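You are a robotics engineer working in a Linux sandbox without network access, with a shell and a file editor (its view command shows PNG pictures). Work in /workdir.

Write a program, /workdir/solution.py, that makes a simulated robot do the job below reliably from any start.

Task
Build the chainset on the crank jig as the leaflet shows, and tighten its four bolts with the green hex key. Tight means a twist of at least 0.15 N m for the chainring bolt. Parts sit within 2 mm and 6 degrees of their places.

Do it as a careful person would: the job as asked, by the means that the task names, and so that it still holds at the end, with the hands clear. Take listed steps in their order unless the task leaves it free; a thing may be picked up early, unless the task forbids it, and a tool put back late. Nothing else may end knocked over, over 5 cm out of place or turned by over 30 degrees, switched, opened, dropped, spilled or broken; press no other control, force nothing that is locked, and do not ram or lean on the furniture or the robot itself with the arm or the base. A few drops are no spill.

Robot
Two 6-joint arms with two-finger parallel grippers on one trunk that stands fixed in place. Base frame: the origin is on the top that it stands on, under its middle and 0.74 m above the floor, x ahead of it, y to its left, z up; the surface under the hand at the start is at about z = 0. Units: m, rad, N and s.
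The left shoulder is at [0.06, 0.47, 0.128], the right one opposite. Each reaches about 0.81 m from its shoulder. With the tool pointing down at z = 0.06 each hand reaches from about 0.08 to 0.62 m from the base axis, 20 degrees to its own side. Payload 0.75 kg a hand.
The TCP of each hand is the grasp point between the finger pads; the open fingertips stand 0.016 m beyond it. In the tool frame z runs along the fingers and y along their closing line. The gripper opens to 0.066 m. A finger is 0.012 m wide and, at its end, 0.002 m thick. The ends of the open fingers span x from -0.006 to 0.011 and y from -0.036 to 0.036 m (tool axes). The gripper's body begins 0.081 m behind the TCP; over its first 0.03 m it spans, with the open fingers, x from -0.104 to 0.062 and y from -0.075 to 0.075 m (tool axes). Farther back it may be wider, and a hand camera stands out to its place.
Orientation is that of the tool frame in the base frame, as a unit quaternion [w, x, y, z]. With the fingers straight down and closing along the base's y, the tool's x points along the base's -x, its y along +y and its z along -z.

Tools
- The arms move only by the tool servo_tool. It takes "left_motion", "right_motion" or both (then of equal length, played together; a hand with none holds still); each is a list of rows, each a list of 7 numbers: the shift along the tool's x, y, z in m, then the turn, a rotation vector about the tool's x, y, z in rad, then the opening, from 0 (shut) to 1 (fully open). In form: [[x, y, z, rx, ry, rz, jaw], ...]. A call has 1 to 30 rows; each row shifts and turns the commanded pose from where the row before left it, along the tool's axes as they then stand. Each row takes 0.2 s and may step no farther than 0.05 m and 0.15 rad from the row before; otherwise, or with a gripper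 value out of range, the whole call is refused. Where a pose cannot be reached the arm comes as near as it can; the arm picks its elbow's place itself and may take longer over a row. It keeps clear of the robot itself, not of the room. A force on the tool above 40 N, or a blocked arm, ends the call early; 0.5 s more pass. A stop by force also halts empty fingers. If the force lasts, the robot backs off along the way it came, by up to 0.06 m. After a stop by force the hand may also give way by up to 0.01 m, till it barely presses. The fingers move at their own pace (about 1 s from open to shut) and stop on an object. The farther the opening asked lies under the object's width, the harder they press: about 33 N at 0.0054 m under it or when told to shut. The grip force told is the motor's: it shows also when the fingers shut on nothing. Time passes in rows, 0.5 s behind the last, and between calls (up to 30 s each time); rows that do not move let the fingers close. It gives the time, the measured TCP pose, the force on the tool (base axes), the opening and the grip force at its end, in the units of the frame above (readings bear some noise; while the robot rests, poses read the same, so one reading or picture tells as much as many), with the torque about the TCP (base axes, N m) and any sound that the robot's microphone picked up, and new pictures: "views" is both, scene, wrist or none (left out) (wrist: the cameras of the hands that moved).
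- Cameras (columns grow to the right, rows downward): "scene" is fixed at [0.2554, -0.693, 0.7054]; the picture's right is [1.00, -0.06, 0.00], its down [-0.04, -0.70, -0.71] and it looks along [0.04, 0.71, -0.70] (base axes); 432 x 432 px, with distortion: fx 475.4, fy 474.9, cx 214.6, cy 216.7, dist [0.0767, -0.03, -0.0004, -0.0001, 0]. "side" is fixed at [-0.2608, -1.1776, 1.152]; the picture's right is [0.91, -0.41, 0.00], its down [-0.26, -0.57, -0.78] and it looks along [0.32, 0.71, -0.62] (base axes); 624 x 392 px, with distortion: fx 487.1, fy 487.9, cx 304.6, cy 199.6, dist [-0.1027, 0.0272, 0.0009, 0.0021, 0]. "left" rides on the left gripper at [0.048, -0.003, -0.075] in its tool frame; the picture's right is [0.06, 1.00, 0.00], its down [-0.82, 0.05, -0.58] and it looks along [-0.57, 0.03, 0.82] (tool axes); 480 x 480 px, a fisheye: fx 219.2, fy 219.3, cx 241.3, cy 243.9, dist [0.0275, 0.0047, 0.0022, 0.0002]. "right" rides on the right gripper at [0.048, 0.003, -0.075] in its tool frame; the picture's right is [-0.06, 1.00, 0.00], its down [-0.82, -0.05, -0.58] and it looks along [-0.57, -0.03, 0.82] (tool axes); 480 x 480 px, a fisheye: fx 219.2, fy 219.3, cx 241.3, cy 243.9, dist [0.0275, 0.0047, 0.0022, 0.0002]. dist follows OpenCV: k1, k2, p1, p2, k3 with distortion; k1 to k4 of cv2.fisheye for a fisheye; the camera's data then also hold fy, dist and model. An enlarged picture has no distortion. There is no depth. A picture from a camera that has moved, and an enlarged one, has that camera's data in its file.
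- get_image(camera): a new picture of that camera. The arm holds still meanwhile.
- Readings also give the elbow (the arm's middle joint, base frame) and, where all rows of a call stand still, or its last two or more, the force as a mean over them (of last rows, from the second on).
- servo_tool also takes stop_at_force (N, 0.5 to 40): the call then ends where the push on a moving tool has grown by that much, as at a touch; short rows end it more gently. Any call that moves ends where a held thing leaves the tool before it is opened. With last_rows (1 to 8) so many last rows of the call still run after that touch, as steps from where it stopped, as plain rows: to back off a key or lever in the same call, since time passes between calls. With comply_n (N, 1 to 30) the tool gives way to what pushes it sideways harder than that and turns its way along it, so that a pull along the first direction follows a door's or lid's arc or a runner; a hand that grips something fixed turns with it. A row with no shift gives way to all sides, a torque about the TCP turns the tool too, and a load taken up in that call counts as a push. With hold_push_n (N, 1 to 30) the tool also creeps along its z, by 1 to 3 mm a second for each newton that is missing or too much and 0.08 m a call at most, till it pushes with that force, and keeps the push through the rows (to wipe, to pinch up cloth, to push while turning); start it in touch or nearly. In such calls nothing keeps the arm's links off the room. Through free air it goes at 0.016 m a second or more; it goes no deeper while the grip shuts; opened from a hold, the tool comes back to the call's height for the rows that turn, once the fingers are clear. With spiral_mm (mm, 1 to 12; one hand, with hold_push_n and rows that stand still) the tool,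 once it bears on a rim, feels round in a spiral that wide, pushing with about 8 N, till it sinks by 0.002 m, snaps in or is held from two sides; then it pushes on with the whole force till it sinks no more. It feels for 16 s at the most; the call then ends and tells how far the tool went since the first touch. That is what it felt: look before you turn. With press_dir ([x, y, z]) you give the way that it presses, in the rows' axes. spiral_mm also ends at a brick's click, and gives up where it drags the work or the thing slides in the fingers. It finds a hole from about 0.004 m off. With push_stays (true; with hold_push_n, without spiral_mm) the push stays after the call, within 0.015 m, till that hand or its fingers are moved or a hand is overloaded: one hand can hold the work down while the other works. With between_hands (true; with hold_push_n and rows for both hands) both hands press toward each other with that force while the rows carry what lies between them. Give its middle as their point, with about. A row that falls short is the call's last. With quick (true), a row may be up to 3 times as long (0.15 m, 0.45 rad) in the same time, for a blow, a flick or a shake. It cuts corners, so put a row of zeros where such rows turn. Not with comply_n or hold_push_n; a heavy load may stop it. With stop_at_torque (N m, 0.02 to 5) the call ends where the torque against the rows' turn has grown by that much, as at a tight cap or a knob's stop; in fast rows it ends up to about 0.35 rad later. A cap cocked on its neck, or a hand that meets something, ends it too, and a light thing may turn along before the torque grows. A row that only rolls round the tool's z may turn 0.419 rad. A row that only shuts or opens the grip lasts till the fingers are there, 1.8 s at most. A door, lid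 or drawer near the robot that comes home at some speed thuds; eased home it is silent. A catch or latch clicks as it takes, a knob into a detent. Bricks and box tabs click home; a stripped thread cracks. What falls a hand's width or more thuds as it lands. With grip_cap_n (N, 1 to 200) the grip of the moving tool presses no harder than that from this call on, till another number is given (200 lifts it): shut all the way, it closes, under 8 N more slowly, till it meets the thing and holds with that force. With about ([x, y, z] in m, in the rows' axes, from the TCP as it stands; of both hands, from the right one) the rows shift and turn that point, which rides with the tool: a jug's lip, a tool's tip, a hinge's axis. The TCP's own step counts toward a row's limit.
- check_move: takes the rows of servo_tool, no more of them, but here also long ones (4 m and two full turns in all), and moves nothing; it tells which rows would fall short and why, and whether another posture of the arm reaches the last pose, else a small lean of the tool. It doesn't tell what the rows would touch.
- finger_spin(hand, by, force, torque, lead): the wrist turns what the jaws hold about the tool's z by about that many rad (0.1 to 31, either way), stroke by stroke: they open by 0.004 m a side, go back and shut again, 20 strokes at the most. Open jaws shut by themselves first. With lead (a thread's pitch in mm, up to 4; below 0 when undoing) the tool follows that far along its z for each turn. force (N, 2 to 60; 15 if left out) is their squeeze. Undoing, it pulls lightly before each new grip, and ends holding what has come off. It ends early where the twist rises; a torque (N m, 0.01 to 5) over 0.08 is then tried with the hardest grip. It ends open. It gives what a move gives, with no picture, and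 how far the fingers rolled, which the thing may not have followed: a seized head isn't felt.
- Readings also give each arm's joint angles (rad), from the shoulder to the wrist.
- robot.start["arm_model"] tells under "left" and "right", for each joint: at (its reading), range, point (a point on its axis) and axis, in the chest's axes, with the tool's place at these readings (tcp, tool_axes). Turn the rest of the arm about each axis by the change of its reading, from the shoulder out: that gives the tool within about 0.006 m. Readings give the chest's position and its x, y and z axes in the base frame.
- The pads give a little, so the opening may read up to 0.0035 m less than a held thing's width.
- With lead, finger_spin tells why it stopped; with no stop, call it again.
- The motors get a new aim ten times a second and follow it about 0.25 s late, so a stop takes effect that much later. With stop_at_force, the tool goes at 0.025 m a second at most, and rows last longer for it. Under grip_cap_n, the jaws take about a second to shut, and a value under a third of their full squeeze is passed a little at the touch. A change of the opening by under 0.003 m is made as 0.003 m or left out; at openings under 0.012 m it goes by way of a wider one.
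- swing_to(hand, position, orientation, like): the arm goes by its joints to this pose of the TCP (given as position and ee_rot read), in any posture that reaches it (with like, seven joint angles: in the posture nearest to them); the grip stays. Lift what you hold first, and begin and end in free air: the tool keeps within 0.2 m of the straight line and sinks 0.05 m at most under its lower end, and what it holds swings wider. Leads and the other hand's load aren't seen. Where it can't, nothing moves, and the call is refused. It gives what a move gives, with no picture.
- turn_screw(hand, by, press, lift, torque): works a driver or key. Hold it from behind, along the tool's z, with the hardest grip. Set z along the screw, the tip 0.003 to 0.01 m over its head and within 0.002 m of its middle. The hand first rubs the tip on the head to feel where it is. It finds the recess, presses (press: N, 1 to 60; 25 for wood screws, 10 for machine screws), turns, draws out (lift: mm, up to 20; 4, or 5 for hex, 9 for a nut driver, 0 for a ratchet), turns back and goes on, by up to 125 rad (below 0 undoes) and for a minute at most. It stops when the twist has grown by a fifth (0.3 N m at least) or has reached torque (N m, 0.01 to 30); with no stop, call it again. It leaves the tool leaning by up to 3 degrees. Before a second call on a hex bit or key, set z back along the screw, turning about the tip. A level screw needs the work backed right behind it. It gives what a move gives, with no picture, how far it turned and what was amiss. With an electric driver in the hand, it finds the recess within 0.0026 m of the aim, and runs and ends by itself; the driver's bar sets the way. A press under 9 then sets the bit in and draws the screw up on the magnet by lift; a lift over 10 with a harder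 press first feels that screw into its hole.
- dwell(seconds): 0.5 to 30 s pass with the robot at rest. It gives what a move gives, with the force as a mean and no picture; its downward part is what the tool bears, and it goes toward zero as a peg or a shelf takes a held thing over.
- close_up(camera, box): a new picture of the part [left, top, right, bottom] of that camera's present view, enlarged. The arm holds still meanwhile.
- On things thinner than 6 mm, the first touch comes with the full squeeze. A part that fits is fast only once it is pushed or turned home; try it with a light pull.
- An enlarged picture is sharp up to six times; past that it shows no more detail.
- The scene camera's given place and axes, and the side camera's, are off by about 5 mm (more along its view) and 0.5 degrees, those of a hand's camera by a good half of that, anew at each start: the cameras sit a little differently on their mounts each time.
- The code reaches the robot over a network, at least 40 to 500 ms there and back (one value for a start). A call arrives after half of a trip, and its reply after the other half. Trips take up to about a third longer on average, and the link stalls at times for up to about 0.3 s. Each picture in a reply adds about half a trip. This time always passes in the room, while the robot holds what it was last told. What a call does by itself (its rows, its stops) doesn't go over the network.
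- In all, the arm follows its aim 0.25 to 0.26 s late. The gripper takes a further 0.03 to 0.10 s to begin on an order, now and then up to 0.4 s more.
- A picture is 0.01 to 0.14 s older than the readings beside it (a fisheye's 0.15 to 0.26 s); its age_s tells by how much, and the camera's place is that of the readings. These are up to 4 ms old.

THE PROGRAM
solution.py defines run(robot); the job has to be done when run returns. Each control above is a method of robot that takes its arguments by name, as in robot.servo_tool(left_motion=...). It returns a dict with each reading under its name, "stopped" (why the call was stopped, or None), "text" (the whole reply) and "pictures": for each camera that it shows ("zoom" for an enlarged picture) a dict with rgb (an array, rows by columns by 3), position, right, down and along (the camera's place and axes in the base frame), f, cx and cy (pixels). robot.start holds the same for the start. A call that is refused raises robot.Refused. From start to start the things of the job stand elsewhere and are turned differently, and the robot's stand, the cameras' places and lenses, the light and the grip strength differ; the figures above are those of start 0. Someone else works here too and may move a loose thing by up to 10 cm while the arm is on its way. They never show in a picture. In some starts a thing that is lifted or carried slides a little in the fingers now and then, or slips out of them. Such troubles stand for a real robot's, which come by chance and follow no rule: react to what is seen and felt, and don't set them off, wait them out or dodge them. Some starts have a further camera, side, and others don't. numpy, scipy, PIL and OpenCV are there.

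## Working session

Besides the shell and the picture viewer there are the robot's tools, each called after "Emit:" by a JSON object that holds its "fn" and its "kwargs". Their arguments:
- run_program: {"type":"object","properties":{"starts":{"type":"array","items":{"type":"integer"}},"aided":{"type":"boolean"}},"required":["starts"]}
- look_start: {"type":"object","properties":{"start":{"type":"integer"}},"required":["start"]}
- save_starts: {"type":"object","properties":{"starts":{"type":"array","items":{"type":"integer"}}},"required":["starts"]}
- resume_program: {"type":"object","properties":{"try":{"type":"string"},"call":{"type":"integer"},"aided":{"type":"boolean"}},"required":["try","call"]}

Start 0 reads:
clock: 0.0
left_position: [0.3208, 0.1508, 0.2268]
left_ee_rot: [-0.004, 0.0, 1.0, 0.005]
left_contact_force: [0.2, 0.5, 0.1]
left_moment: [-0.01, 0.0, -0.02]
left_opening: 0.066
left_grip_force: 0.0
left_joint angles: [0.887, 0.19, 0.0, 1.332, 0.0, 1.634, 0.885]
left_elbow: [0.133, 0.381, 0.4112]
right_position: [0.2782, -0.0829, 0.279]
right_ee_rot: [-0.003, 0.0, 1.0, -0.005]
right_contact_force: [0.1, 0.2, 0.1]
right_moment: [-0.06, 0.01, 0.06]
right_opening: 0.066
right_grip_force: 0.1
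right_joint angles: [1.058, 0.356, 0.0, 0.909, 0.0, 1.888, 1.056]
right_elbow: [0.1389, -0.3301, 0.388]
chest position: [0.0001, -0.0, 0.128]
chest axes: [[1.0, 0.0002, 0.0], [-0.0002, 1.0, 0.0], [0.0, 0.0, 1.0]]
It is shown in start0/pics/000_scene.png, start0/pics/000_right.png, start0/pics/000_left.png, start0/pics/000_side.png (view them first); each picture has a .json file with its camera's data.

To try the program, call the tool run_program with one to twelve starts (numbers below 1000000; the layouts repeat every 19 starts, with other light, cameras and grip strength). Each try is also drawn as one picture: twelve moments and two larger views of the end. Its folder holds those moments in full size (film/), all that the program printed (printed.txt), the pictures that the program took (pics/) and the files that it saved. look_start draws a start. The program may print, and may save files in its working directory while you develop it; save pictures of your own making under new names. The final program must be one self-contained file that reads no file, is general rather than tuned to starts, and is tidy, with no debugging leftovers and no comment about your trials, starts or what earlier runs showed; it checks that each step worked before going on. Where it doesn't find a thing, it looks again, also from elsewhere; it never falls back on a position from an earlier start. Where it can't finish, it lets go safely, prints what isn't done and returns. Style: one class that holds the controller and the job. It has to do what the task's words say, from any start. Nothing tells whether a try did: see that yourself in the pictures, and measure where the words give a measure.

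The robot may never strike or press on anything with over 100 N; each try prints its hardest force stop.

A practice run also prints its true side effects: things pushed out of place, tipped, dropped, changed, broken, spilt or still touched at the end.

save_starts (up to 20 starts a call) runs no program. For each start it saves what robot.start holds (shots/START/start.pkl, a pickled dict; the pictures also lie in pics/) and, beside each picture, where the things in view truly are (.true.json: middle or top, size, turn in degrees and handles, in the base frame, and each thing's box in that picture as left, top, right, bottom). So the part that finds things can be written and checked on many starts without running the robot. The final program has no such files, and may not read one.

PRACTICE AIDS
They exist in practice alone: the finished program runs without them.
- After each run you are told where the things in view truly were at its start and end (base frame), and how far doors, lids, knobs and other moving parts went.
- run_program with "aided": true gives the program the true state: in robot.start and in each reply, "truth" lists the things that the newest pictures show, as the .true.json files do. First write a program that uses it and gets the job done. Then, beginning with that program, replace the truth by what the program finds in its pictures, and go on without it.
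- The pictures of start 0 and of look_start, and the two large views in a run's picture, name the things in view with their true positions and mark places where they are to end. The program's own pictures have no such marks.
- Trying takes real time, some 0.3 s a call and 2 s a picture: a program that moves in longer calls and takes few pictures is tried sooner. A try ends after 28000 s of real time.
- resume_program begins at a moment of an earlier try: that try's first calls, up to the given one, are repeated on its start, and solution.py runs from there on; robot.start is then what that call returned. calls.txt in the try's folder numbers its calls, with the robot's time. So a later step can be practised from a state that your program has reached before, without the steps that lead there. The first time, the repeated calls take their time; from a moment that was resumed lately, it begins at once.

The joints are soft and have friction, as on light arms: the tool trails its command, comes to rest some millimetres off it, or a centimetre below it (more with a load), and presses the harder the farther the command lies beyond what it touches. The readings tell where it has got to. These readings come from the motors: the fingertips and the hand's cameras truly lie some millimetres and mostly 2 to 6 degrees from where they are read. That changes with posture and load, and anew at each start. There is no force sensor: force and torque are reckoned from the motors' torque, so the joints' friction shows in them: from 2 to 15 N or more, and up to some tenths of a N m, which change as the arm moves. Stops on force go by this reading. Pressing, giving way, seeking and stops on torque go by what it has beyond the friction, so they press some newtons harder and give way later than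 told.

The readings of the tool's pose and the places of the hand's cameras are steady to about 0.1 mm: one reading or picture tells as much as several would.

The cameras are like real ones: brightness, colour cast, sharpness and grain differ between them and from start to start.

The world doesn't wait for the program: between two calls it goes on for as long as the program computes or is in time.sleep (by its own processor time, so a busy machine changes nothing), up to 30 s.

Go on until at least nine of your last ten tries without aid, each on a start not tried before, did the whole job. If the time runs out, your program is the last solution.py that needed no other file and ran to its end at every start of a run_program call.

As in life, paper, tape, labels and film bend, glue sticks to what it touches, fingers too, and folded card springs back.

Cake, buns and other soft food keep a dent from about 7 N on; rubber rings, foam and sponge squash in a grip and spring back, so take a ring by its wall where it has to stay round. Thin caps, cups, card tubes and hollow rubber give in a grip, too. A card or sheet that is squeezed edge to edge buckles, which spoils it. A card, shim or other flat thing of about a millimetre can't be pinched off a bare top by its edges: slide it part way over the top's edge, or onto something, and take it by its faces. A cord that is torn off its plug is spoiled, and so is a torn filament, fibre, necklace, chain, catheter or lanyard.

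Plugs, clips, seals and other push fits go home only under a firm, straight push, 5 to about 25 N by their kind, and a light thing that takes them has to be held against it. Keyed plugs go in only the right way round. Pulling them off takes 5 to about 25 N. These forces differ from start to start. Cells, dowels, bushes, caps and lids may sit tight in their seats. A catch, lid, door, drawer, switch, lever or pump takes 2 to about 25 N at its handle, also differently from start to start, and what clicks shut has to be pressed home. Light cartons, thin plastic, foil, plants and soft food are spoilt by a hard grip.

```bash
cd /workdir && ls -laR . | head -50 && for f in start0/pics/*.json; do echo $f; cat $f; echo; done; nproc; free -g; python3 -c "import cv2, numpy, scipy; print(cv2.__version__, numpy.__version__, scipy.__version__)"; python3 --version
```

```text
.:
total 16
drwxr-xr-x  4 agent agent 4096 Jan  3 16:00 .
drwxr-xr-x 22 root  root  4096 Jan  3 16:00 ..
drwxr-xr-x  2 agent agent 4096 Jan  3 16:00 pics
drwxr-xr-x  3 agent agent 4096 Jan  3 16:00 start0

./pics:
total 8
drwxr-xr-x 2 agent agent 4096 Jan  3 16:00 .
drwxr-xr-x 4 agent agent 4096 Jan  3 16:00 ..

./start0:
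total 12
drwxr-xr-x 3 agent agent 4096 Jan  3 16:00 .
drwxr-xr-x 4 agent agent 4096 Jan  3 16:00 ..
drwxr-xr-x 2 agent agent 4096 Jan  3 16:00 pics

./start0/pics:
total 1316
drwxr-xr-x 2 agent agent   4096 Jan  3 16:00 .
drwxr-xr-x 3 agent agent   4096 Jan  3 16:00 ..
-rw-r--r-- 1 agent agent    272 Jan  1  1970 000_left.json
-rw-r--r-- 1 agent agent 307428 Jan  1  1970 000_left.png
-rw-r--r-- 1 agent agent    274 Jan  1  1970 000_right.json
-rw-r--r-- 1 agent agent 355379 Jan  1  1970 000_right.png
-rw-r--r-- 1 agent agent    276 Jan  1  1970 000_scene.json
-rw-r--r-- 1 agent agent 293828 Jan  1  1970 000_scene.png
-rw-r--r-- 1 agent agent    277 Jan  1  1970 000_side.json
-rw-r--r-- 1 agent agent 357121 Jan  1  1970 000_side.png
start0/pics/000_left.json
{"position": [0.2738, 0.1472, 0.3023], "right": [-0.0605, 0.9982, 0.0103], "down": [0.8204, 0.0438, 0.5701], "along": [0.5687, 0.043, -0.8215], "f": 219.2, "cx": 241.3, "cy": 243.9, "fy": 219.3, "dist": [0.0275, 0.0047, 0.0022, 0.0002], "model": "fisheye", "age_s": 0.184}
start0/pics/000_right.json
{"position": [0.2307, -0.0788, 0.355], "right": [0.0589, 0.9982, -0.0104], "down": [0.8192, -0.0424, 0.572], "along": [0.5705, -0.0422, -0.8202], "f": 219.2, "cx": 241.3, "cy": 243.9, "fy": 219.3, "dist": [0.0275, 0.0047, 0.0022, 0.0002], "model": "fisheye", "age_s": 0.242}
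start0/pics/000_scene.json
{"position": [0.2554, -0.693, 0.7054], "right": [0.9981, -0.0611, 0.0], "down": [-0.0431, -0.7034, -0.7095], "along": [0.0434, 0.7082, -0.7047], "f": 475.4, "cx": 214.6, "cy": 216.7, "fy": 474.9, "dist": [0.0767, -0.03, -0.0004, -0.0001, 0], "model": "radial", "age_s": 0.079}
start0/pics/000_side.json
{"position": [-0.2608, -1.1776, 1.152], "right": [0.9107, -0.4131, 0.0], "down": [-0.2579, -0.5686, -0.7811], "along": [0.3227, 0.7114, -0.6244], "f": 487.1, "cx": 304.6, "cy": 199.6, "fy": 487.9, "dist": [-0.1027, 0.0272, 0.0009, 0.0021, 0], "model": "radial", "age_s": 0.074}
2
               total        used        free      shared  buff/cache   available
Mem:               3           0           3           0           0           3
Swap:              0           0           0
4.12.0 2.3.5 1.16.1
Python 3.13.15
```

View /workdir/start0/pics/000_scene.png

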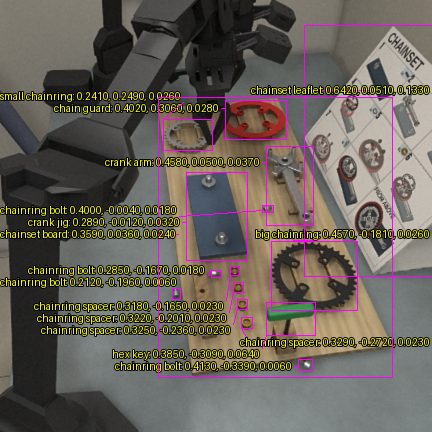

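View /workdir/start0/pics/000_right.png

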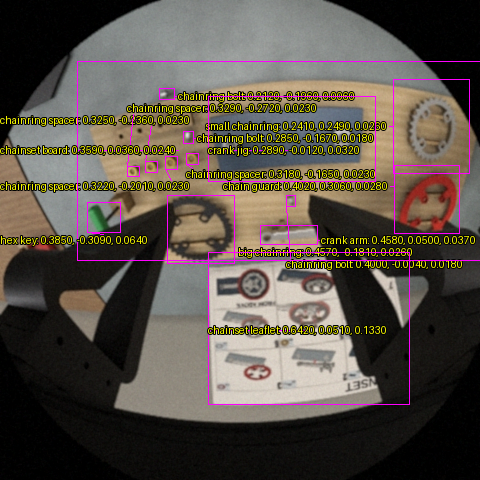

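View /workdir/start0/pics/000_left.png

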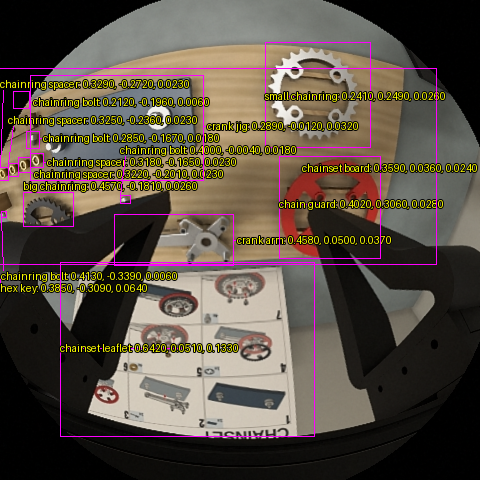

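View /workdir/start0/pics/000_side.png

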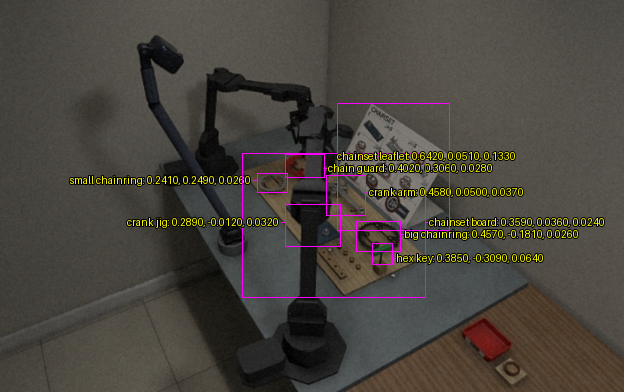

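Emit:
{"fn": "save_starts", "kwargs": {"starts": [0,1,2,3,4,5,6,7,8,9,10,11,12,13,14,15,16,17,18]}}

```text
shots/0: start.pkl, pics/000_scene.true.json, pics/000_right.true.json, pics/000_left.true.json, pics/000_side.true.json
shots/1: start.pkl, pics/000_scene.true.json, pics/000_right.true.json, pics/000_left.true.json, pics/000_side.true.json
shots/2: start.pkl, pics/000_scene.true.json, pics/000_right.true.json, pics/000_left.true.json, pics/000_side.true.json
shots/3: start.pkl, pics/000_scene.true.json, pics/000_right.true.json, pics/000_left.true.json, pics/000_side.true.json
shots/4: start.pkl, pics/000_scene.true.json, pics/000_right.true.json, pics/000_left.true.json, pics/000_side.true.json
shots/5: start.pkl, pics/000_scene.true.json, pics/000_right.true.json, pics/000_left.true.json, pics/000_side.true.json
shots/6: start.pkl, pics/000_scene.true.json, pics/000_right.true.json, pics/000_left.true.json, pics/000_side.true.json
shots/7: start.pkl, pics/000_scene.true.json, pics/000_right.true.json, pics/000_left.true.json, pics/000_side.true.json
shots/8: start.pkl, pics/000_scene.true.json, pics/000_right.true.json, pics/000_left.true.json, pics/000_side.true.json
shots/9: start.pkl, pics/000_scene.true.json, pics/000_right.true.json, pics/000_left.true.json, pics/000_side.true.json
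shots/10: start.pkl, pics/000_scene.true.json, pics/000_right.true.json, pics/000_left.true.json, pics/000_side.true.json
shots/11: start.pkl, pics/000_scene.true.json, pics/000_right.true.json, pics/000_left.true.json, pics/000_side.true.json
shots/12: start.pkl, pics/000_scene.true.json, pics/000_right.true.json, pics/000_left.true.json, pics/000_side.true.json
shots/13: start.pkl, pics/000_scene.true.json, pics/000_right.true.json, pics/000_left.true.json, pics/000_side.true.json
shots/14: start.pkl, pics/000_scene.true.json, pics/000_right.true.json, pics/000_left.true.json, pics/000_side.true.json
shots/15: start.pkl, pics/000_scene.true.json, pics/000_right.true.json, pics/000_left.true.json, pics/000_side.true.json
shots/16: start.pkl, pics/000_scene.true.json, pics/000_right.true.json, pics/000_left.true.json, pics/000_side.true.json
shots/17: start.pkl, pics/000_scene.true.json, pics/000_right.true.json, pics/000_left.true.json, pics/000_side.true.json
shots/18: start.pkl, pics/000_scene.true.json, pics/000_right.true.json, pics/000_left.true.json, pics/000_side.true.json
```

Emit:
{"fn": "look_start", "kwargs": {"start": 1}}

```text
clock: 0.0
left_position: [0.337, 0.112, 0.2644]
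left_ee_rot: [-0.003, 0.0, 1.0, 0.005]
left_contact_force: [0.3, -0.1, -0.1]
left_moment: [-0.02, 0.0, -0.01]
left_opening: 0.0659
left_grip_force: 0.1
left_joint angles: [0.913, 0.377, 0.0, 0.927, -0.002, 1.85, 0.913]
left_elbow: [0.161, 0.3387, 0.3849]
right_position: [0.302, -0.1843, 0.2736]
right_ee_rot: [-0.003, -0.001, 1.0, -0.003]
right_contact_force: [0.1, 0.2, -0.8]
right_moment: [-0.03, 0.01, 0.03]
right_opening: 0.0659
right_grip_force: 0.0
right_joint angles: [0.867, 0.072, 0.0, 1.332, 0.002, 1.749, 0.866]
right_elbow: [0.1122, -0.408, 0.4229]
chest position: [0.0, 0.0001, 0.1282]
chest axes: [[1.0, 0.0, 0.0], [0.0, 1.0, 0.0], [0.0, 0.0, 1.0]]
pictures: runs/002_start1/pics/000_scene.png, runs/002_start1/pics/000_right.png, runs/002_start1/pics/000_left.png, runs/002_start1/pics/000_side.png
```

```bash
cd /workdir && ls -R shots/0 runs; cat shots/0/pics/000_scene.true.json; echo; python3 -c "
import pickle
s=pickle.load(open('shots/0/start.pkl','rb'))
for k,v in s.items():
    if k=='pictures':
        for c,p in v.items(): print(c,{a:(b if a!='rgb' else b.shape) for a,b in p.items()})
    else: print(k, v)
"; pip list 2>/dev/null
```

```text
runs:
002_start1

runs/002_start1:
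pics

runs/002_start1/pics:
000_left.json
000_left.png
000_right.json
000_right.png
000_scene.json
000_scene.png
000_side.json
000_side.png

shots/0:
pics
start.pkl

shots/0/pics:
000_left.json
000_left.png
000_left.true.json
000_right.json
000_right.png
000_right.true.json
000_scene.json
000_scene.png
000_scene.true.json
000_side.json
000_side.png
000_side.true.json
{"time_s": 0.0, "things": [{"name": "crank arm", "centre": [0.458, 0.05, 0.037], "size": [0.215, 0.073, 0.033], "yaw": -84.0, "tilt": 0, "foot_top_z": [0.02, 0.053], "box": [266, 146, 313, 225]}, {"name": "chain guard", "centre": [0.402, 0.306, 0.028], "size": [0.162, 0.162, 0.007], "yaw": -84.0, "tilt": 0, "foot_top_z": [0.024, 0.031], "box": [225, 100, 286, 139]}, {"name": "big chainring", "centre": [0.457, -0.181, 0.026], "size": [0.149, 0.149, 0.003], "yaw": -84.0, "tilt": 0, "foot_top_z": [0.024, 0.027], "box": [271, 241, 357, 310]}, {"name": "small chainring", "centre": [0.241, 0.249, 0.026], "size": [0.117, 0.117, 0.003], "yaw": -84.0, "tilt": 0, "foot_top_z": [0.024, 0.027], "box": [163, 119, 212, 150]}, {"name": "chainring spacer", "centre": [0.318, -0.165, 0.023], "size": [0.017, 0.017, 0.005], "yaw": -84.0, "tilt": 0, "foot_top_z": [0.02, 0.025], "box": [230, 266, 239, 275]}, {"name": "chainring spacer", "centre": [0.322, -0.201, 0.023], "size": [0.017, 0.017, 0.005], "yaw": -84.0, "tilt": 0, "foot_top_z": [0.02, 0.025], "box": [233, 282, 243, 292]}, {"name": "chainring spacer", "centre": [0.325, -0.236, 0.023], "size": [0.017, 0.017, 0.005], "yaw": -84.0, "tilt": 0, "foot_top_z": [0.02, 0.025], "box": [237, 299, 247, 309]}, {"name": "chainring spacer", "centre": [0.329, -0.272, 0.023], "size": [0.017, 0.017, 0.005], "yaw": -84.0, "tilt": 0, "foot_top_z": [0.02, 0.025], "box": [241, 317, 252, 328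]}, {"name": "chainring bolt", "centre": [0.212, -0.196, 0.006], "size": [0.013, 0.013, 0.018], "yaw": -174.0, "tilt": 90, "foot_top_z": [-0.002, 0.015], "box": [172, 288, 180, 299]}, {"name": "chainring bolt", "centre": [0.4, -0.004, 0.018], "size": [0.013, 0.013, 0.018], "yaw": 112.0, "tilt": 90, "foot_top_z": [0.01, 0.026], "box": [262, 205, 273, 212]}, {"name": "chainring bolt", "centre": [0.285, -0.167, 0.018], "size": [0.013, 0.013, 0.018], "yaw": 81.0, "tilt": 90, "foot_top_z": [0.01, 0.026], "box": [211, 270, 221, 277]}, {"name": "chainring bolt", "centre": [0.413, -0.339, 0.006], "size": [0.013, 0.013, 0.018], "yaw": -126.0, "tilt": 89, "foot_top_z": [-0.003, 0.016], "box": [298, 359, 312, 370]}, {"name": "chainset board", "centre": [0.359, 0.036, 0.024], "size": [0.74, 0.32, 0.047], "yaw": -84.0, "tilt": 0, "foot_top_z": [0.0, 0.047], "box": [158, 97, 392, 377]}, {"name": "crank jig", "centre": [0.289, -0.012, 0.032], "size": [0.23, 0.09, 0.04], "yaw": -84.0, "tilt": 0, "foot_top_z": [0.012, 0.052], "box": [186, 172, 247, 260]}, {"name": "hex key", "centre": [0.385, -0.309, 0.064], "size": [0.07, 0.016, 0.103], "yaw": 6.0, "tilt": 0, "foot_top_z": [0.012, 0.115], "box": [266, 302, 315, 335]}, {"name": "chainset leaflet", "centre": [0.642, 0.051, 0.133], "size": [0.42, 0.193, 0.265], "yaw": -83.0, "tilt": 0, "foot_top_z": [0.0, 0.265], "box": [304, 25, 436, 276]}]}
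stopped None
text clock: 0.0
left_position: [0.3208, 0.1508, 0.2268]
left_ee_rot: [-0.004, 0.0, 1.0, 0.005]
left_contact_force: [0.2, 0.5, 0.1]
left_moment: [-0.01, 0.0, -0.02]
left_opening: 0.066
left_grip_force: 0.0
left_joint angles: [0.887, 0.19, 0.0, 1.332, 0.0, 1.634, 0.885]
left_elbow: [0.133, 0.381, 0.4112]
right_position: [0.2782, -0.0829, 0.279]
right_ee_rot: [-0.003, 0.0, 1.0, -0.005]
right_contact_force: [0.1, 0.2, 0.1]
right_moment: [-0.06, 0.01, 0.06]
right_opening: 0.066
right_grip_force: 0.1
right_joint angles: [1.058, 0.356, 0.0, 0.909, 0.0, 1.888, 1.056]
right_elbow: [0.1389, -0.3301, 0.388]
chest position: [0.0001, -0.0, 0.128]
chest axes: [[1.0, 0.0002, 0.0], [-0.0002, 1.0, 0.0], [0.0, 0.0, 1.0]]
clock 0.0
left_position [0.3208, 0.1508, 0.2268]
left_ee_rot [-0.004, 0.0, 1.0, 0.005]
left_contact_force [0.2, 0.5, 0.1]
left_moment [-0.01, 0.0, -0.02]
left_opening 0.066
left_grip_force 0.0
left_joint angles [0.887, 0.19, 0.0, 1.332, 0.0, 1.634, 0.885]
left_elbow [0.133, 0.381, 0.4112]
right_position [0.2782, -0.0829, 0.279]
right_ee_rot [-0.003, 0.0, 1.0, -0.005]
right_contact_force [0.1, 0.2, 0.1]
right_moment [-0.06, 0.01, 0.06]
right_opening 0.066
right_grip_force 0.1
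right_joint angles [1.058, 0.356, 0.0, 0.909, 0.0, 1.888, 1.056]
right_elbow [0.1389, -0.3301, 0.388]
chest position [0.0001, -0.0, 0.128]
chest axes [[1.0, 0.0002, 0.0], [-0.0002, 1.0, 0.0], [0.0, 0.0, 1.0]]
scene {'position': array([ 0.2554, -0.693 ,  0.7054]), 'right': array([ 0.9981, -0.0611,  0.    ]), 'down': array([-0.0431, -0.7034, -0.7095]), 'along': array([ 0.0434,  0.7082, -0.7047]), 'f': 475.4, 'cx': 214.6, 'cy': 216.7, 'fy': 474.9, 'dist': array([ 0.0767, -0.03  , -0.0004, -0.0001,  0.    ]), 'model': 'radial', 'age_s': 0.079, 'rgb': (432, 432, 3)}
right {'position': array([ 0.2307, -0.0788,  0.355 ]), 'right': array([ 0.0589,  0.9982, -0.0104]), 'down': array([ 0.8192, -0.0424,  0.572 ]), 'along': array([ 0.5705, -0.0422, -0.8202]), 'f': 219.2, 'cx': 241.3, 'cy': 243.9, 'fy': 219.3, 'dist': array([0.0275, 0.0047, 0.0022, 0.0002]), 'model': 'fisheye', 'age_s': 0.242, 'rgb': (480, 480, 3)}
left {'position': array([0.2738, 0.1472, 0.3023]), 'right': array([-0.0605,  0.9982,  0.0103]), 'down': array([0.8204, 0.0438, 0.5701]), 'along': array([ 0.5687,  0.043 , -0.8215]), 'f': 219.2, 'cx': 241.3, 'cy': 243.9, 'fy': 219.3, 'dist': array([0.0275, 0.0047, 0.0022, 0.0002]), 'model': 'fisheye', 'age_s': 0.184, 'rgb': (480, 480, 3)}
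side {'position': array([-0.2608, -1.1776,  1.152 ]), 'right': array([ 0.9107, -0.4131,  0.    ]), 'down': array([-0.2579, -0.5686, -0.7811]), 'along': array([ 0.3227,  0.7114, -0.6244]), 'f': 487.1, 'cx': 304.6, 'cy': 199.6, 'fy': 487.9, 'dist': array([-0.1027,  0.0272,  0.0009,  0.0021,  0.    ]), 'model': 'radial', 'age_s': 0.074, 'rgb': (392, 624, 3)}
arm_model {'left': {'at': [0.88593, 0.18937, 0.0, 1.33099, -0.00052, 1.63328, 0.88506], 'range': [[-3.05433, 3.05433], [-1.81514, 1.22173], [0.0, 0.0], [0.03491, 3.10669], [-3.05433, 3.05433], [-1.8326, 2.19911], [-3.05433, 3.05433]], 'point': [[0.06, 0.47, -0.048], [0.06, 0.47, 0.0], [0.06, 0.47, 0.0], [0.1327, 0.3809, 0.2835], [0.2591, 0.2262, 0.2935], [0.3222, 0.1489, 0.2986], [0.3215, 0.1499, 0.1938]], 'axis': [[0.0, 0.0, -1.0], [0.7745, 0.6325, 0.0], [0.0, 0.0, 0.0], [0.7745, 0.6325, 0.0], [-0.6317, 0.7736, -0.0504], [0.7745, 0.6325, 0.0005], [0.0073, -0.0097, 0.9999]], 'slides': [False, False, False, False, False, False, False], 'tcp': [0.3209, 0.1508, 0.0988], 'tool_axes': [[-1.0, 0.0001, 0.0065], [0.0002, 1.0, 0.0097], [-0.0065, 0.0097, -0.9999]]}, 'right': {'at': [1.05767, 0.35622, 0.0, 0.90897, -0.00052, 1.88845, 1.05662], 'range': [[-3.05433, 3.05433], [-1.81514, 1.22173], [0.0, 0.0], [0.03491, 3.10669], [-3.05433, 3.05433], [-1.8326, 2.19911], [-3.05433, 3.05433]], 'point': [[0.06, -0.47, -0.048], [0.06, -0.47, 0.0], [0.06, -0.47, 0.0], [0.1387, -0.3302, 0.2604], [0.2324, -0.1641, 0.3206], [0.2792, -0.081, 0.3507], [0.2786, -0.0821, 0.246]], 'axis': [[0.0, 0.0, 1.0], [-0.8712, 0.4909, 0.0], [0.0, 0.0, 0.0], [-0.8712, 0.4909, 0.0], [0.4681, 0.8308, 0.301], [-0.8712, 0.491, -0.0005], [-0.0054, -0.0107, -0.9999]], 'slides': [False, False, False, False, False, False, False], 'tcp': [0.2782, -0.0831, 0.151], 'tool_axes':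 [[-1.0, -0.0001, 0.0046], [-0.0001, 0.9999, -0.0107], [-0.0046, -0.0107, -0.9999]]}}
```

View /workdir/runs/002_start1/pics/000_scene.png

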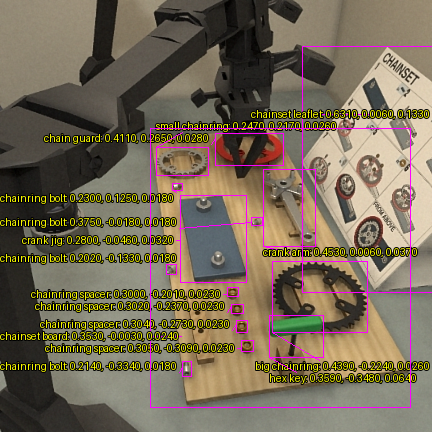

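```bash
cd /workdir && mkdir -p tools && cat > tools/truth.py <<'E'
import json,glob,numpy as np,pickle
def truth(s):
    out={}
    for f in sorted(glob.glob(f'/workdir/shots/{s}/pics/*.true.json')):
        for t in json.load(open(f))['things']:
            out[(t['name'],tuple(t['centre']))]=t
    return list(out.values())
if __name__=='__main__':
  for s in range(19):
    T=truth(s)
    b=[t for t in T if t['name']=='chainset board'][0]
    a=np.radians(b['yaw']);R=np.array([[np.cos(a),-np.sin(a)],[np.sin(a),np.cos(a)]])
    st=pickle.load(open(f'/workdir/shots/{s}/start.pkl','rb'))
    print('==',s,b['centre'],b['yaw'],b['size'],list(st['pictures']), st['pictures']['scene']['position'], st['chest position'])
    line=''
    for t in sorted(T,key=lambda t:t['name']):
        if t is b: continue
        l=R.T@(np.array(t['centre'][:2])-b['centre'][:2])
        line+=f"{t['name'].replace('chainring ','')[:9]}({l[0]*1000:.0f},{l[1]*1000:.0f},{t['centre'][2]*1000:.0f};{(t['yaw']-b['yaw']+180)%360-180:.0f},{t['tilt']}) "
    print(line)
E
python3 tools/truth.py
python3 - <<'E'
from PIL import Image
im=Image.new('RGB',(432*5,432*4))
for s in range(19):
    i=Image.open(f'/workdir/shots/{s}/pics/000_scene.png'); im.paste(i.resize((432,432)),((s%5)*432,(s//5)*432))
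im.save('/workdir/pics/all_scene.png')
E
```

```text
== 0 [0.359, 0.036, 0.024] -84.0 [0.74, 0.32, 0.047] ['scene', 'right', 'left', 'side'] [ 0.2554 -0.693   0.7054] [0.0001, -0.0, 0.128]
big chain(226,75,26;0,0) chain gua(-264,71,28;0,0) bolt(215,-170,6;-90,90) bolt(44,37,18;-164,90) bolt(194,-95,18;165,90) bolt(379,15,6;-42,89) spacer(196,-62,23;0,0) spacer(232,-62,23;0,0) spacer(267,-62,23;0,0) spacer(303,-62,23;0,0) chainset (15,283,133;1,0) crank arm(-4,100,37;0,0) crank jig(40,-75,32;0,0) hex key(346,-10,64;90,0) small cha(-224,-95,26;0,0) 
== 1 [0.353, -0.003, 0.024] -87.0 [0.74, 0.32, 0.047] ['scene', 'right', 'left', 'side'] [ 0.201  -0.7576  0.6097] [0.0, 0.0001, 0.1282]
big chain(225,74,26;0,0) chain gua(-265,72,28;0,0) bolt(-134,-116,18;15,89) bolt(16,21,18;23,89) bolt(323,-156,18;86,90) bolt(122,-158,18;40,90) spacer(195,-63,23;0,0) spacer(231,-63,23;0,0) spacer(267,-63,23;0,0) spacer(303,-64,23;0,0) chainset (6,278,133;-1,0) crank arm(-4,100,37;0,0) crank jig(39,-75,32;0,0) hex key(345,-12,64;90,0) small cha(-225,-94,26;0,0) 
== 2 [0.314, -0.029, 0.024] -96.0 [0.74, 0.32, 0.047] ['scene', 'right', 'left', 'side'] [ 0.3228 -0.8185  0.4949] [0.0002, -0.0001, 0.1279]
big chain(225,77,26;0,0) chain gua(-266,68,28;0,0) bolt(257,-181,6;-92,71) bolt(114,36,18;160,90) bolt(334,-116,18;-109,90) bolt(148,-177,6;-55,89) spacer(195,-60,23;0,0) spacer(232,-60,23;0,0) spacer(268,-59,23;0,0) spacer(304,-60,23;0,0) chainset (-2,280,133;0,0) crank arm(-4,100,37;0,0) crank jig(41,-74,32;0,0) hex key(346,-7,64;90,0) small cha(-224,-98,26;0,0) 
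== 3 [0.278, -0.003, 0.024] -83.0 [0.74, 0.32, 0.047] ['scene', 'right', 'left', 'side'] [ 0.3555 -0.7694  0.6118] [0.0001, 0.0001, 0.1279]
big chain(225,74,26;0,0) chain gua(-265,71,28;0,0) bolt(337,73,18;135,90) bolt(61,-146,18;98,90) bolt(215,-94,18;158,89) bolt(344,-115,18;-145,89) spacer(195,-62,23;0,0) spacer(230,-63,23;0,0) spacer(266,-63,23;0,0) spacer(303,-63,23;0,0) chainset (36,280,133;-1,0) crank arm(-4,100,37;0,0) crank jig(39,-75,32;0,0) hex key(344,-11,64;90,0) small cha(-225,-95,26;0,0) 
== 4 [0.354, -0.018, 0.024] -95.0 [0.74, 0.32, 0.047] ['scene', 'right', 'left', 'side'] [ 0.2762 -0.7452  0.7065] [0.0001, -0.0001, 0.1281]
big chain(224,77,26;0,0) chain gua(-266,68,28;0,0) bolt(233,-151,18;-91,90) bolt(388,-44,7;43,90) bolt(316,-93,18;-178,90) bolt(385,3,7;158,90) spacer(195,-61,23;0,0) spacer(231,-60,23;0,0) spacer(267,-60,23;0,0) spacer(303,-60,23;0,0) chainset (-9,282,133;2,0) crank arm(-5,100,37;0,0) crank jig(41,-75,32;0,0) hex key(345,-8,64;90,0) small cha(-224,-98,26;0,0) 
== 5 [0.318, 0.044, 0.024] -95.0 [0.74, 0.32, 0.047] ['scene', 'right', 'left', 'side'] [-0.1775 -0.571   0.6213] [-0.0, 0.0, 0.1282]
big chain(224,76,26;0,0) chain gua(-266,69,28;0,0) bolt(-103,-75,18;-90,90) bolt(245,-18,18;117,90) bolt(323,-138,18;151,90) bolt(303,-31,18;59,90) spacer(195,-61,23;0,0) spacer(231,-61,23;0,0) spacer(267,-61,23;0,0) spacer(302,-61,23;0,0) chainset (3,282,133;0,0) crank arm(-5,100,37;0,0) crank jig(40,-75,32;0,0) hex key(345,-9,64;90,0) small cha(-225,-97,26;0,0) 
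== 6 [0.363, 0.043, 0.024] -84.0 [0.74, 0.32, 0.047] ['scene', 'right', 'left', 'side'] [ 0.271  -0.7858  1.1133] [0.0, -0.0, 0.128]
big chain(225,75,26;0,0) chain gua(-265,71,28;0,0) bolt(122,86,18;-89,90) bolt(78,-156,18;-51,90) bolt(385,-23,7;-107,90) bolt(332,-85,18;164,90) spacer(195,-62,23;0,0) spacer(231,-61,23;0,0) spacer(267,-62,23;0,0) spacer(303,-62,23;0,0) chainset (0,281,133;0,0) crank arm(-4,100,37;0,0) crank jig(39,-75,32;0,0) hex key(345,-10,64;90,0) small cha(-225,-95,26;0,0) 
== 7 [0.38, -0.002, 0.024] -96.0 [0.74, 0.32, 0.047] ['scene', 'right', 'left', 'side'] [ 0.2832 -0.8246  0.4925] [0.0, -0.0002, 0.1279]
big chain(226,73,26;0,0) chain gua(-265,72,28;0,0) bolt(94,18,18;-55,90) bolt(105,-158,18;-169,90) bolt(382,-26,6;-75,89) bolt(12,-7,18;-65,89) spacer(194,-64,23;0,0) spacer(230,-64,23;0,0) spacer(266,-65,23;0,0) spacer(302,-65,23;0,0) chainset (5,282,133;0,0) crank arm(-3,100,37;0,0) crank jig(39,-75,32;0,0) hex key(344,-13,64;90,0) small cha(-226,-94,26;0,0) 
== 8 [0.331, 0.016, 0.024] -91.0 [0.74, 0.32, 0.047] ['scene', 'right', 'left', 'side'] [-0.2505 -0.5635  0.6572] [0.0002, 0.0, 0.128]
big chain(226,75,26;0,0) chain gua(-264,69,28;0,0) bolt(382,-35,7;77,90) bolt(349,-114,18;-133,89) bolt(93,-150,18;-103,90) bolt(213,-171,7;-33,90) spacer(195,-62,23;0,0) spacer(231,-62,23;0,0) spacer(267,-62,23;0,0) spacer(303,-62,23;0,0) chainset (-12,277,133;1,0) crank arm(-4,100,37;0,0) crank jig(40,-75,32;0,0) hex key(345,-10,64;90,0) small cha(-224,-96,26;0,0) 
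== 9 [0.358, 0.12, 0.024] -85.0 [0.74, 0.32, 0.047] ['scene', 'right', 'left', 'side'] [-0.2347 -0.5662  0.4713] [-0.0001, -0.0001, 0.1281]
big chain(225,77,26;0,0) chain gua(-266,68,28;0,0) bolt(-30,43,18;-14,90) bolt(-42,-174,7;-17,90) bolt(37,-154,18;-94,90) bolt(286,-180,6;-77,90) spacer(195,-60,23;0,0) spacer(232,-60,23;0,0) spacer(267,-59,23;0,0) spacer(303,-60,23;0,0) chainset (-77,287,133;1,0) crank arm(-5,100,37;0,0) crank jig(41,-75,32;0,0) hex key(345,-7,64;90,0) small cha(-224,-97,26;0,0) 
== 10 [0.301, 0.037, 0.024] -93.0 [0.74, 0.32, 0.047] ['scene', 'right', 'left', 'side'] [-0.2373 -0.4871  0.7473] [-0.0001, -0.0003, 0.128]
big chain(225,75,26;0,0) chain gua(-265,71,28;0,0) bolt(383,-167,7;165,90) bolt(370,-239,6;-36,89) bolt(122,2,18;-165,90) bolt(85,1,18;-136,90) spacer(195,-63,23;0,0) spacer(231,-63,23;0,0) spacer(267,-63,23;0,0) spacer(303,-63,23;0,0) chainset (39,281,133;-1,0) crank arm(-3,100,37;0,0) crank jig(40,-75,32;0,0) hex key(345,-11,64;90,0) small cha(-225,-95,26;0,0) 
== 11 [0.342, 0.009, 0.024] -94.0 [0.74, 0.32, 0.047] ['scene', 'right', 'left', 'side'] [-0.3654 -0.5626  0.3589] [0.0002, 0.0001, 0.128]
big chain(225,77,26;0,0) chain gua(-265,69,28;0,0) bolt(96,-142,18;-98,90) bolt(-49,42,18;172,90) bolt(221,-153,18;-143,90) bolt(328,84,18;-135,90) spacer(196,-60,23;0,0) spacer(232,-60,23;0,0) spacer(268,-60,23;0,0) spacer(304,-60,23;0,0) chainset (-16,277,133;2,0) crank arm(-4,100,37;0,0) crank jig(41,-74,32;0,0) hex key(345,-8,64;90,0) small cha(-224,-98,26;0,0) 
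== 12 [0.35, 0.004, 0.024] -95.0 [0.74, 0.32, 0.047] ['scene', 'right', 'left', 'side'] [ 0.3366 -0.6497  0.7421] [-0.0001, -0.0002, 0.128]
big chain(225,75,26;0,0) chain gua(-265,69,28;0,0) bolt(326,-92,18;91,90) bolt(-38,14,18;170,90) bolt(235,-101,18;-136,90) bolt(327,-147,18;117,89) spacer(195,-62,23;0,0) spacer(231,-62,23;0,0) spacer(267,-62,23;0,0) spacer(304,-62,23;0,0) chainset (-25,280,133;2,0) crank arm(-4,100,37;0,0) crank jig(41,-76,32;0,0) hex key(345,-10,64;90,0) small cha(-224,-97,26;0,0) 
== 13 [0.327, 0.009, 0.024] -93.0 [0.74, 0.32, 0.047] ['scene', 'right', 'left', 'side'] [-0.318  -0.544   0.5273] [-0.0, -0.0, 0.128]
big chain(225,76,26;0,0) chain gua(-265,69,28;0,0) bolt(288,-155,18;80,89) bolt(-69,-4,18;111,90) bolt(25,-148,18;76,90) bolt(239,-25,18;74,90) spacer(196,-62,23;0,0) spacer(232,-61,23;0,0) spacer(268,-61,23;0,0) spacer(304,-61,23;0,0) chainset (45,287,133;0,0) crank arm(-4,100,37;0,0) crank jig(40,-75,32;0,0) hex key(345,-9,64;90,0) small cha(-224,-97,26;0,0) 
== 14 [0.356, 0.011, 0.024] -89.0 [0.74, 0.32, 0.047] ['scene', 'right', 'left', 'side'] [ 0.3178 -0.8916  0.3253] [-0.0, 0.0001, 0.1282]
big chain(225,75,26;0,0) chain gua(-265,71,28;0,0) bolt(-115,-27,18;-68,90) bolt(391,-207,6;159,90) bolt(8,-2,18;-59,90) bolt(210,-24,18;-166,90) spacer(195,-61,23;0,0) spacer(231,-62,23;0,0) spacer(267,-62,23;0,0) spacer(303,-62,23;0,0) chainset (10,286,133;0,0) crank arm(-3,100,37;0,0) crank jig(40,-75,32;0,0) hex key(345,-10,64;90,0) small cha(-225,-95,26;0,0) 
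== 15 [0.296, -0.013, 0.024] -87.0 [0.74, 0.32, 0.047] ['scene', 'right', 'left', 'side'] [ 0.2996 -0.6838  0.7539] [0.0002, -0.0, 0.128]
big chain(224,75,26;0,0) chain gua(-266,70,28;0,0) bolt(165,-143,18;142,89) bolt(-84,-156,18;110,90) bolt(212,-104,18;126,90) bolt(107,-147,18;151,90) spacer(195,-61,23;0,0) spacer(230,-61,23;0,0) spacer(266,-62,23;0,0) spacer(302,-62,23;0,0) chainset (10,282,133;-2,0) crank arm(-5,100,37;0,0) crank jig(39,-74,32;0,0) hex key(345,-10,64;90,0) small cha(-225,-95,26;0,0) 
== 16 [0.345, 0.009, 0.024] -92.0 [0.74, 0.32, 0.047] ['scene', 'right', 'left', 'side'] [-0.3201 -0.5621  0.4983] [-0.0, -0.0001, 0.128]
big chain(226,74,26;0,0) chain gua(-265,71,28;0,0) bolt(164,-221,6;-103,71) bolt(-25,-11,18;-173,90) bolt(384,-23,9;-148,180) bolt(341,-109,18;-132,90) spacer(195,-63,23;0,0) spacer(231,-63,23;0,0) spacer(267,-63,23;0,0) spacer(303,-63,23;0,0) chainset (-22,279,133;-2,0) crank arm(-3,100,37;0,0) crank jig(40,-76,32;0,0) hex key(346,-11,64;90,0) small cha(-225,-96,26;0,0) 
== 17 [0.361, 0.007, 0.024] -96.0 [0.74, 0.32, 0.047] ['scene', 'right', 'left', 'side'] [-0.3196 -0.4963  0.6163] [-0.0001, -0.0, 0.1282]
big chain(226,74,26;0,0) chain gua(-265,72,28;0,0) bolt(361,-69,18;-130,90) bolt(77,-214,6;177,90) bolt(382,-161,7;-32,90) bolt(272,-35,18;-64,90) spacer(195,-63,23;0,0) spacer(231,-63,23;0,0) spacer(266,-64,23;0,0) spacer(302,-64,23;0,0) chainset (-5,283,133;1,0) crank arm(-3,100,37;0,0) crank jig(39,-75,32;0,0) hex key(345,-12,64;90,0) small cha(-225,-94,26;0,0) 
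== 18 [0.329, 0.033, 0.024] -84.0 [0.74, 0.32, 0.047] ['scene', 'right', 'left', 'side'] [ 0.041  -0.7993  0.3209] [-0.0001, -0.0001, 0.128]
big chain(224,76,26;0,0) chain gua(-265,69,28;0,0) bolt(280,-94,18;-53,90) bolt(-36,30,18;-123,90) bolt(124,14,18;-38,90) bolt(-15,-149,18;168,90) spacer(195,-62,23;0,0) spacer(231,-61,23;0,0) spacer(267,-61,23;0,0) spacer(303,-61,23;0,0) chainset (6,277,133;1,0) crank arm(-5,100,37;0,0) crank jig(40,-76,32;0,0) hex key(345,-9,64;90,0) small cha(-224,-97,26;0,0) 
```

View /workdir/pics/all_scene.png

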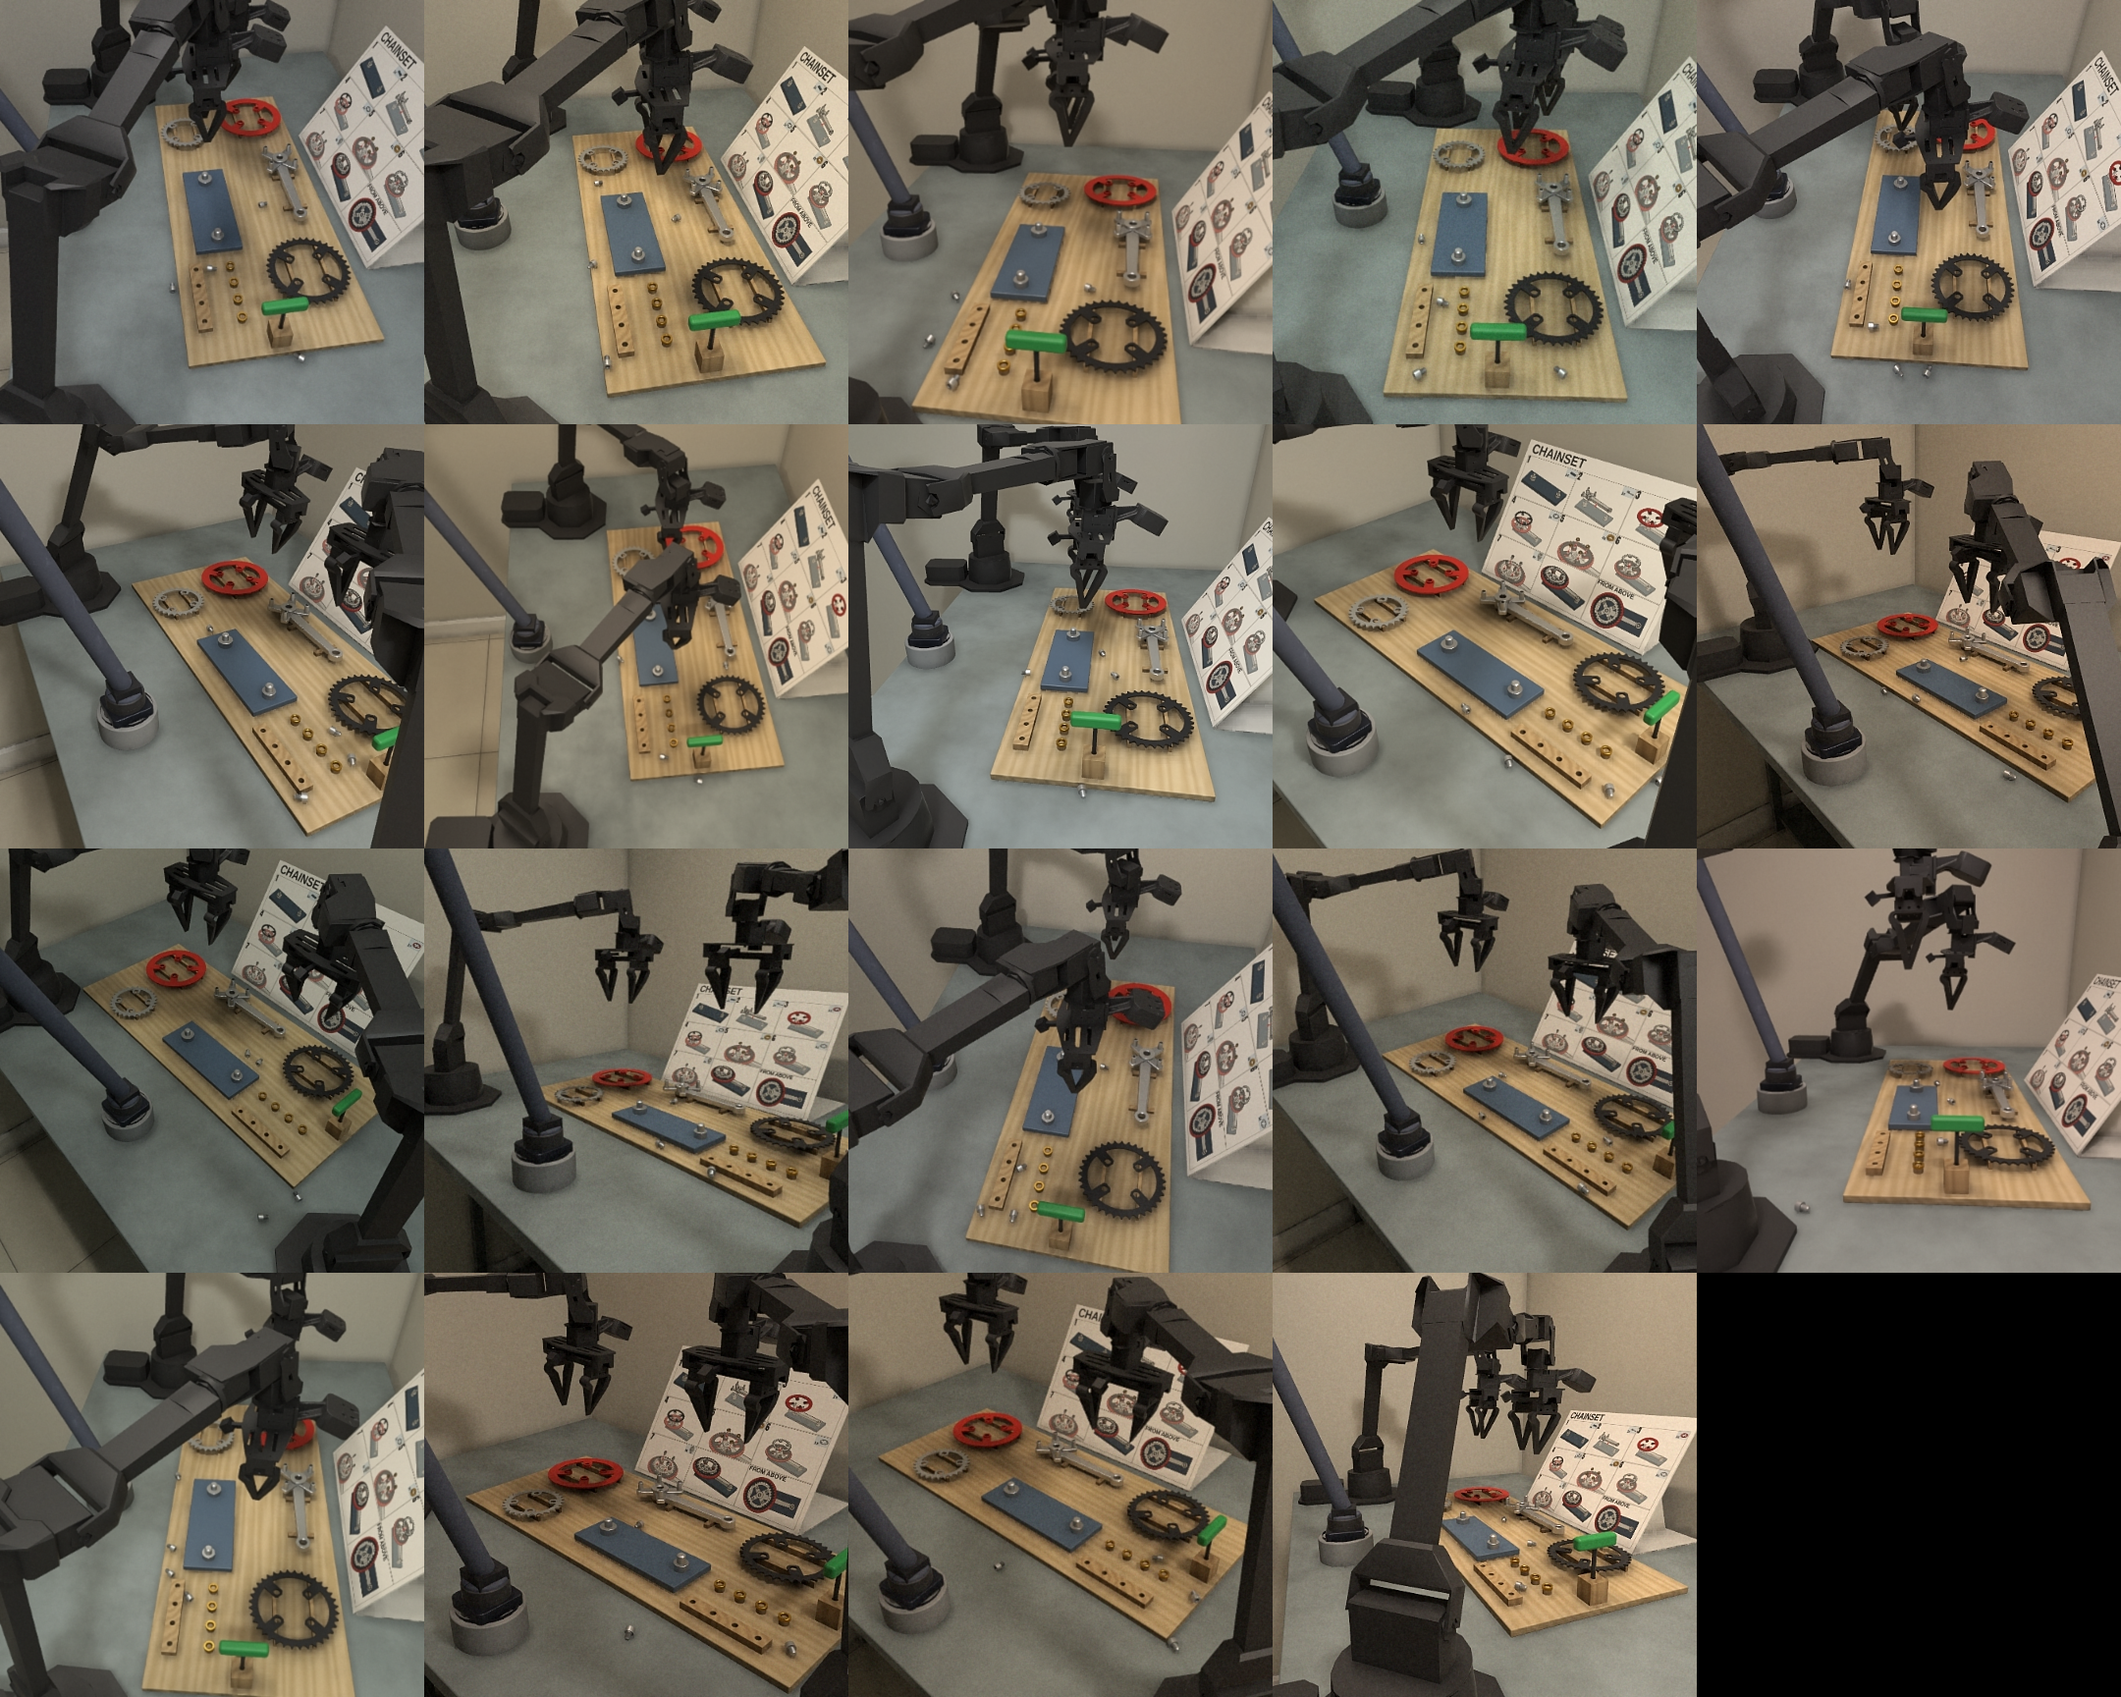

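```bash
cd /workdir && cat > solution.py <<'E'
import numpy as np
from scipy.spatial.transform import Rotation as Rot
def pose(r,h):
    q=r[h+'_ee_rot']; return np.array(r[h+'_position']),Rot.from_quat([q[1],q[2],q[3],q[0]]).as_matrix()
DOWN=np.diag([-1.,1,-1])
def run(robot):
    st={'r':robot.start}
    def go(h,p,R,jaw=1,views=None):
        p0,R0=pose(st['r'],h)
        rv=Rot.from_matrix(R0.T@R).as_rotvec()
        n=int(max(np.linalg.norm(np.array(p)-p0)/0.03,np.linalg.norm(rv)/0.12))+1
        rows=[];Rc=R0
        for i in range(n):
            rows.append(list(Rc.T@(np.array(p)-p0)/n)+list(rv/n)+[jaw]); Rc=Rc@Rot.from_rotvec(rv/n).as_matrix()
        kw={h+'_motion':rows}
        if views: kw['views']=views
        st['r']=robot.servo_tool(**kw); print(h,p,'->',st['r']['text']); return st['r']
    print([m for m in dir(robot) if not m.startswith('__')])
    go('left',[0.3,0.3,0.25],DOWN)
    Ry=Rot.from_rotvec([0,-0.35,0]).as_matrix()
    go('right',[0.42,0.04,0.24],Ry@DOWN,views='wrist')
    r=robot.close_up(camera='right',box=[60,140,420,500-20]); print(r['text']); print({k:v for k,v in r['pictures']['zoom'].items() if k!='rgb'}, r['pictures']['zoom']['rgb'].shape)
    r=robot.close_up(camera='right',box=[120,150,240,270]); print(r['text']); print({k:v for k,v in r['pictures']['zoom'].items() if k!='rgb'}, r['pictures']['zoom']['rgb'].shape)
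    go('right',[0.40,0.04,0.2],Rot.from_rotvec([0,-0.9,0]).as_matrix()@DOWN,views='wrist')
    r=robot.close_up(camera='right',box=[60,40,420,400])
    r=robot.close_up(camera='right',box=[100,60,260,220])
    r=robot.close_up(camera='right',box=[220,60,380,220])
    r=robot.close_up(camera='right',box=[100,180,260,340])
    r=robot.close_up(camera='right',box=[220,180,380,340])
    r=robot.get_image(camera='scene'); print(r['text'])
E
```

```text
(no output)
```

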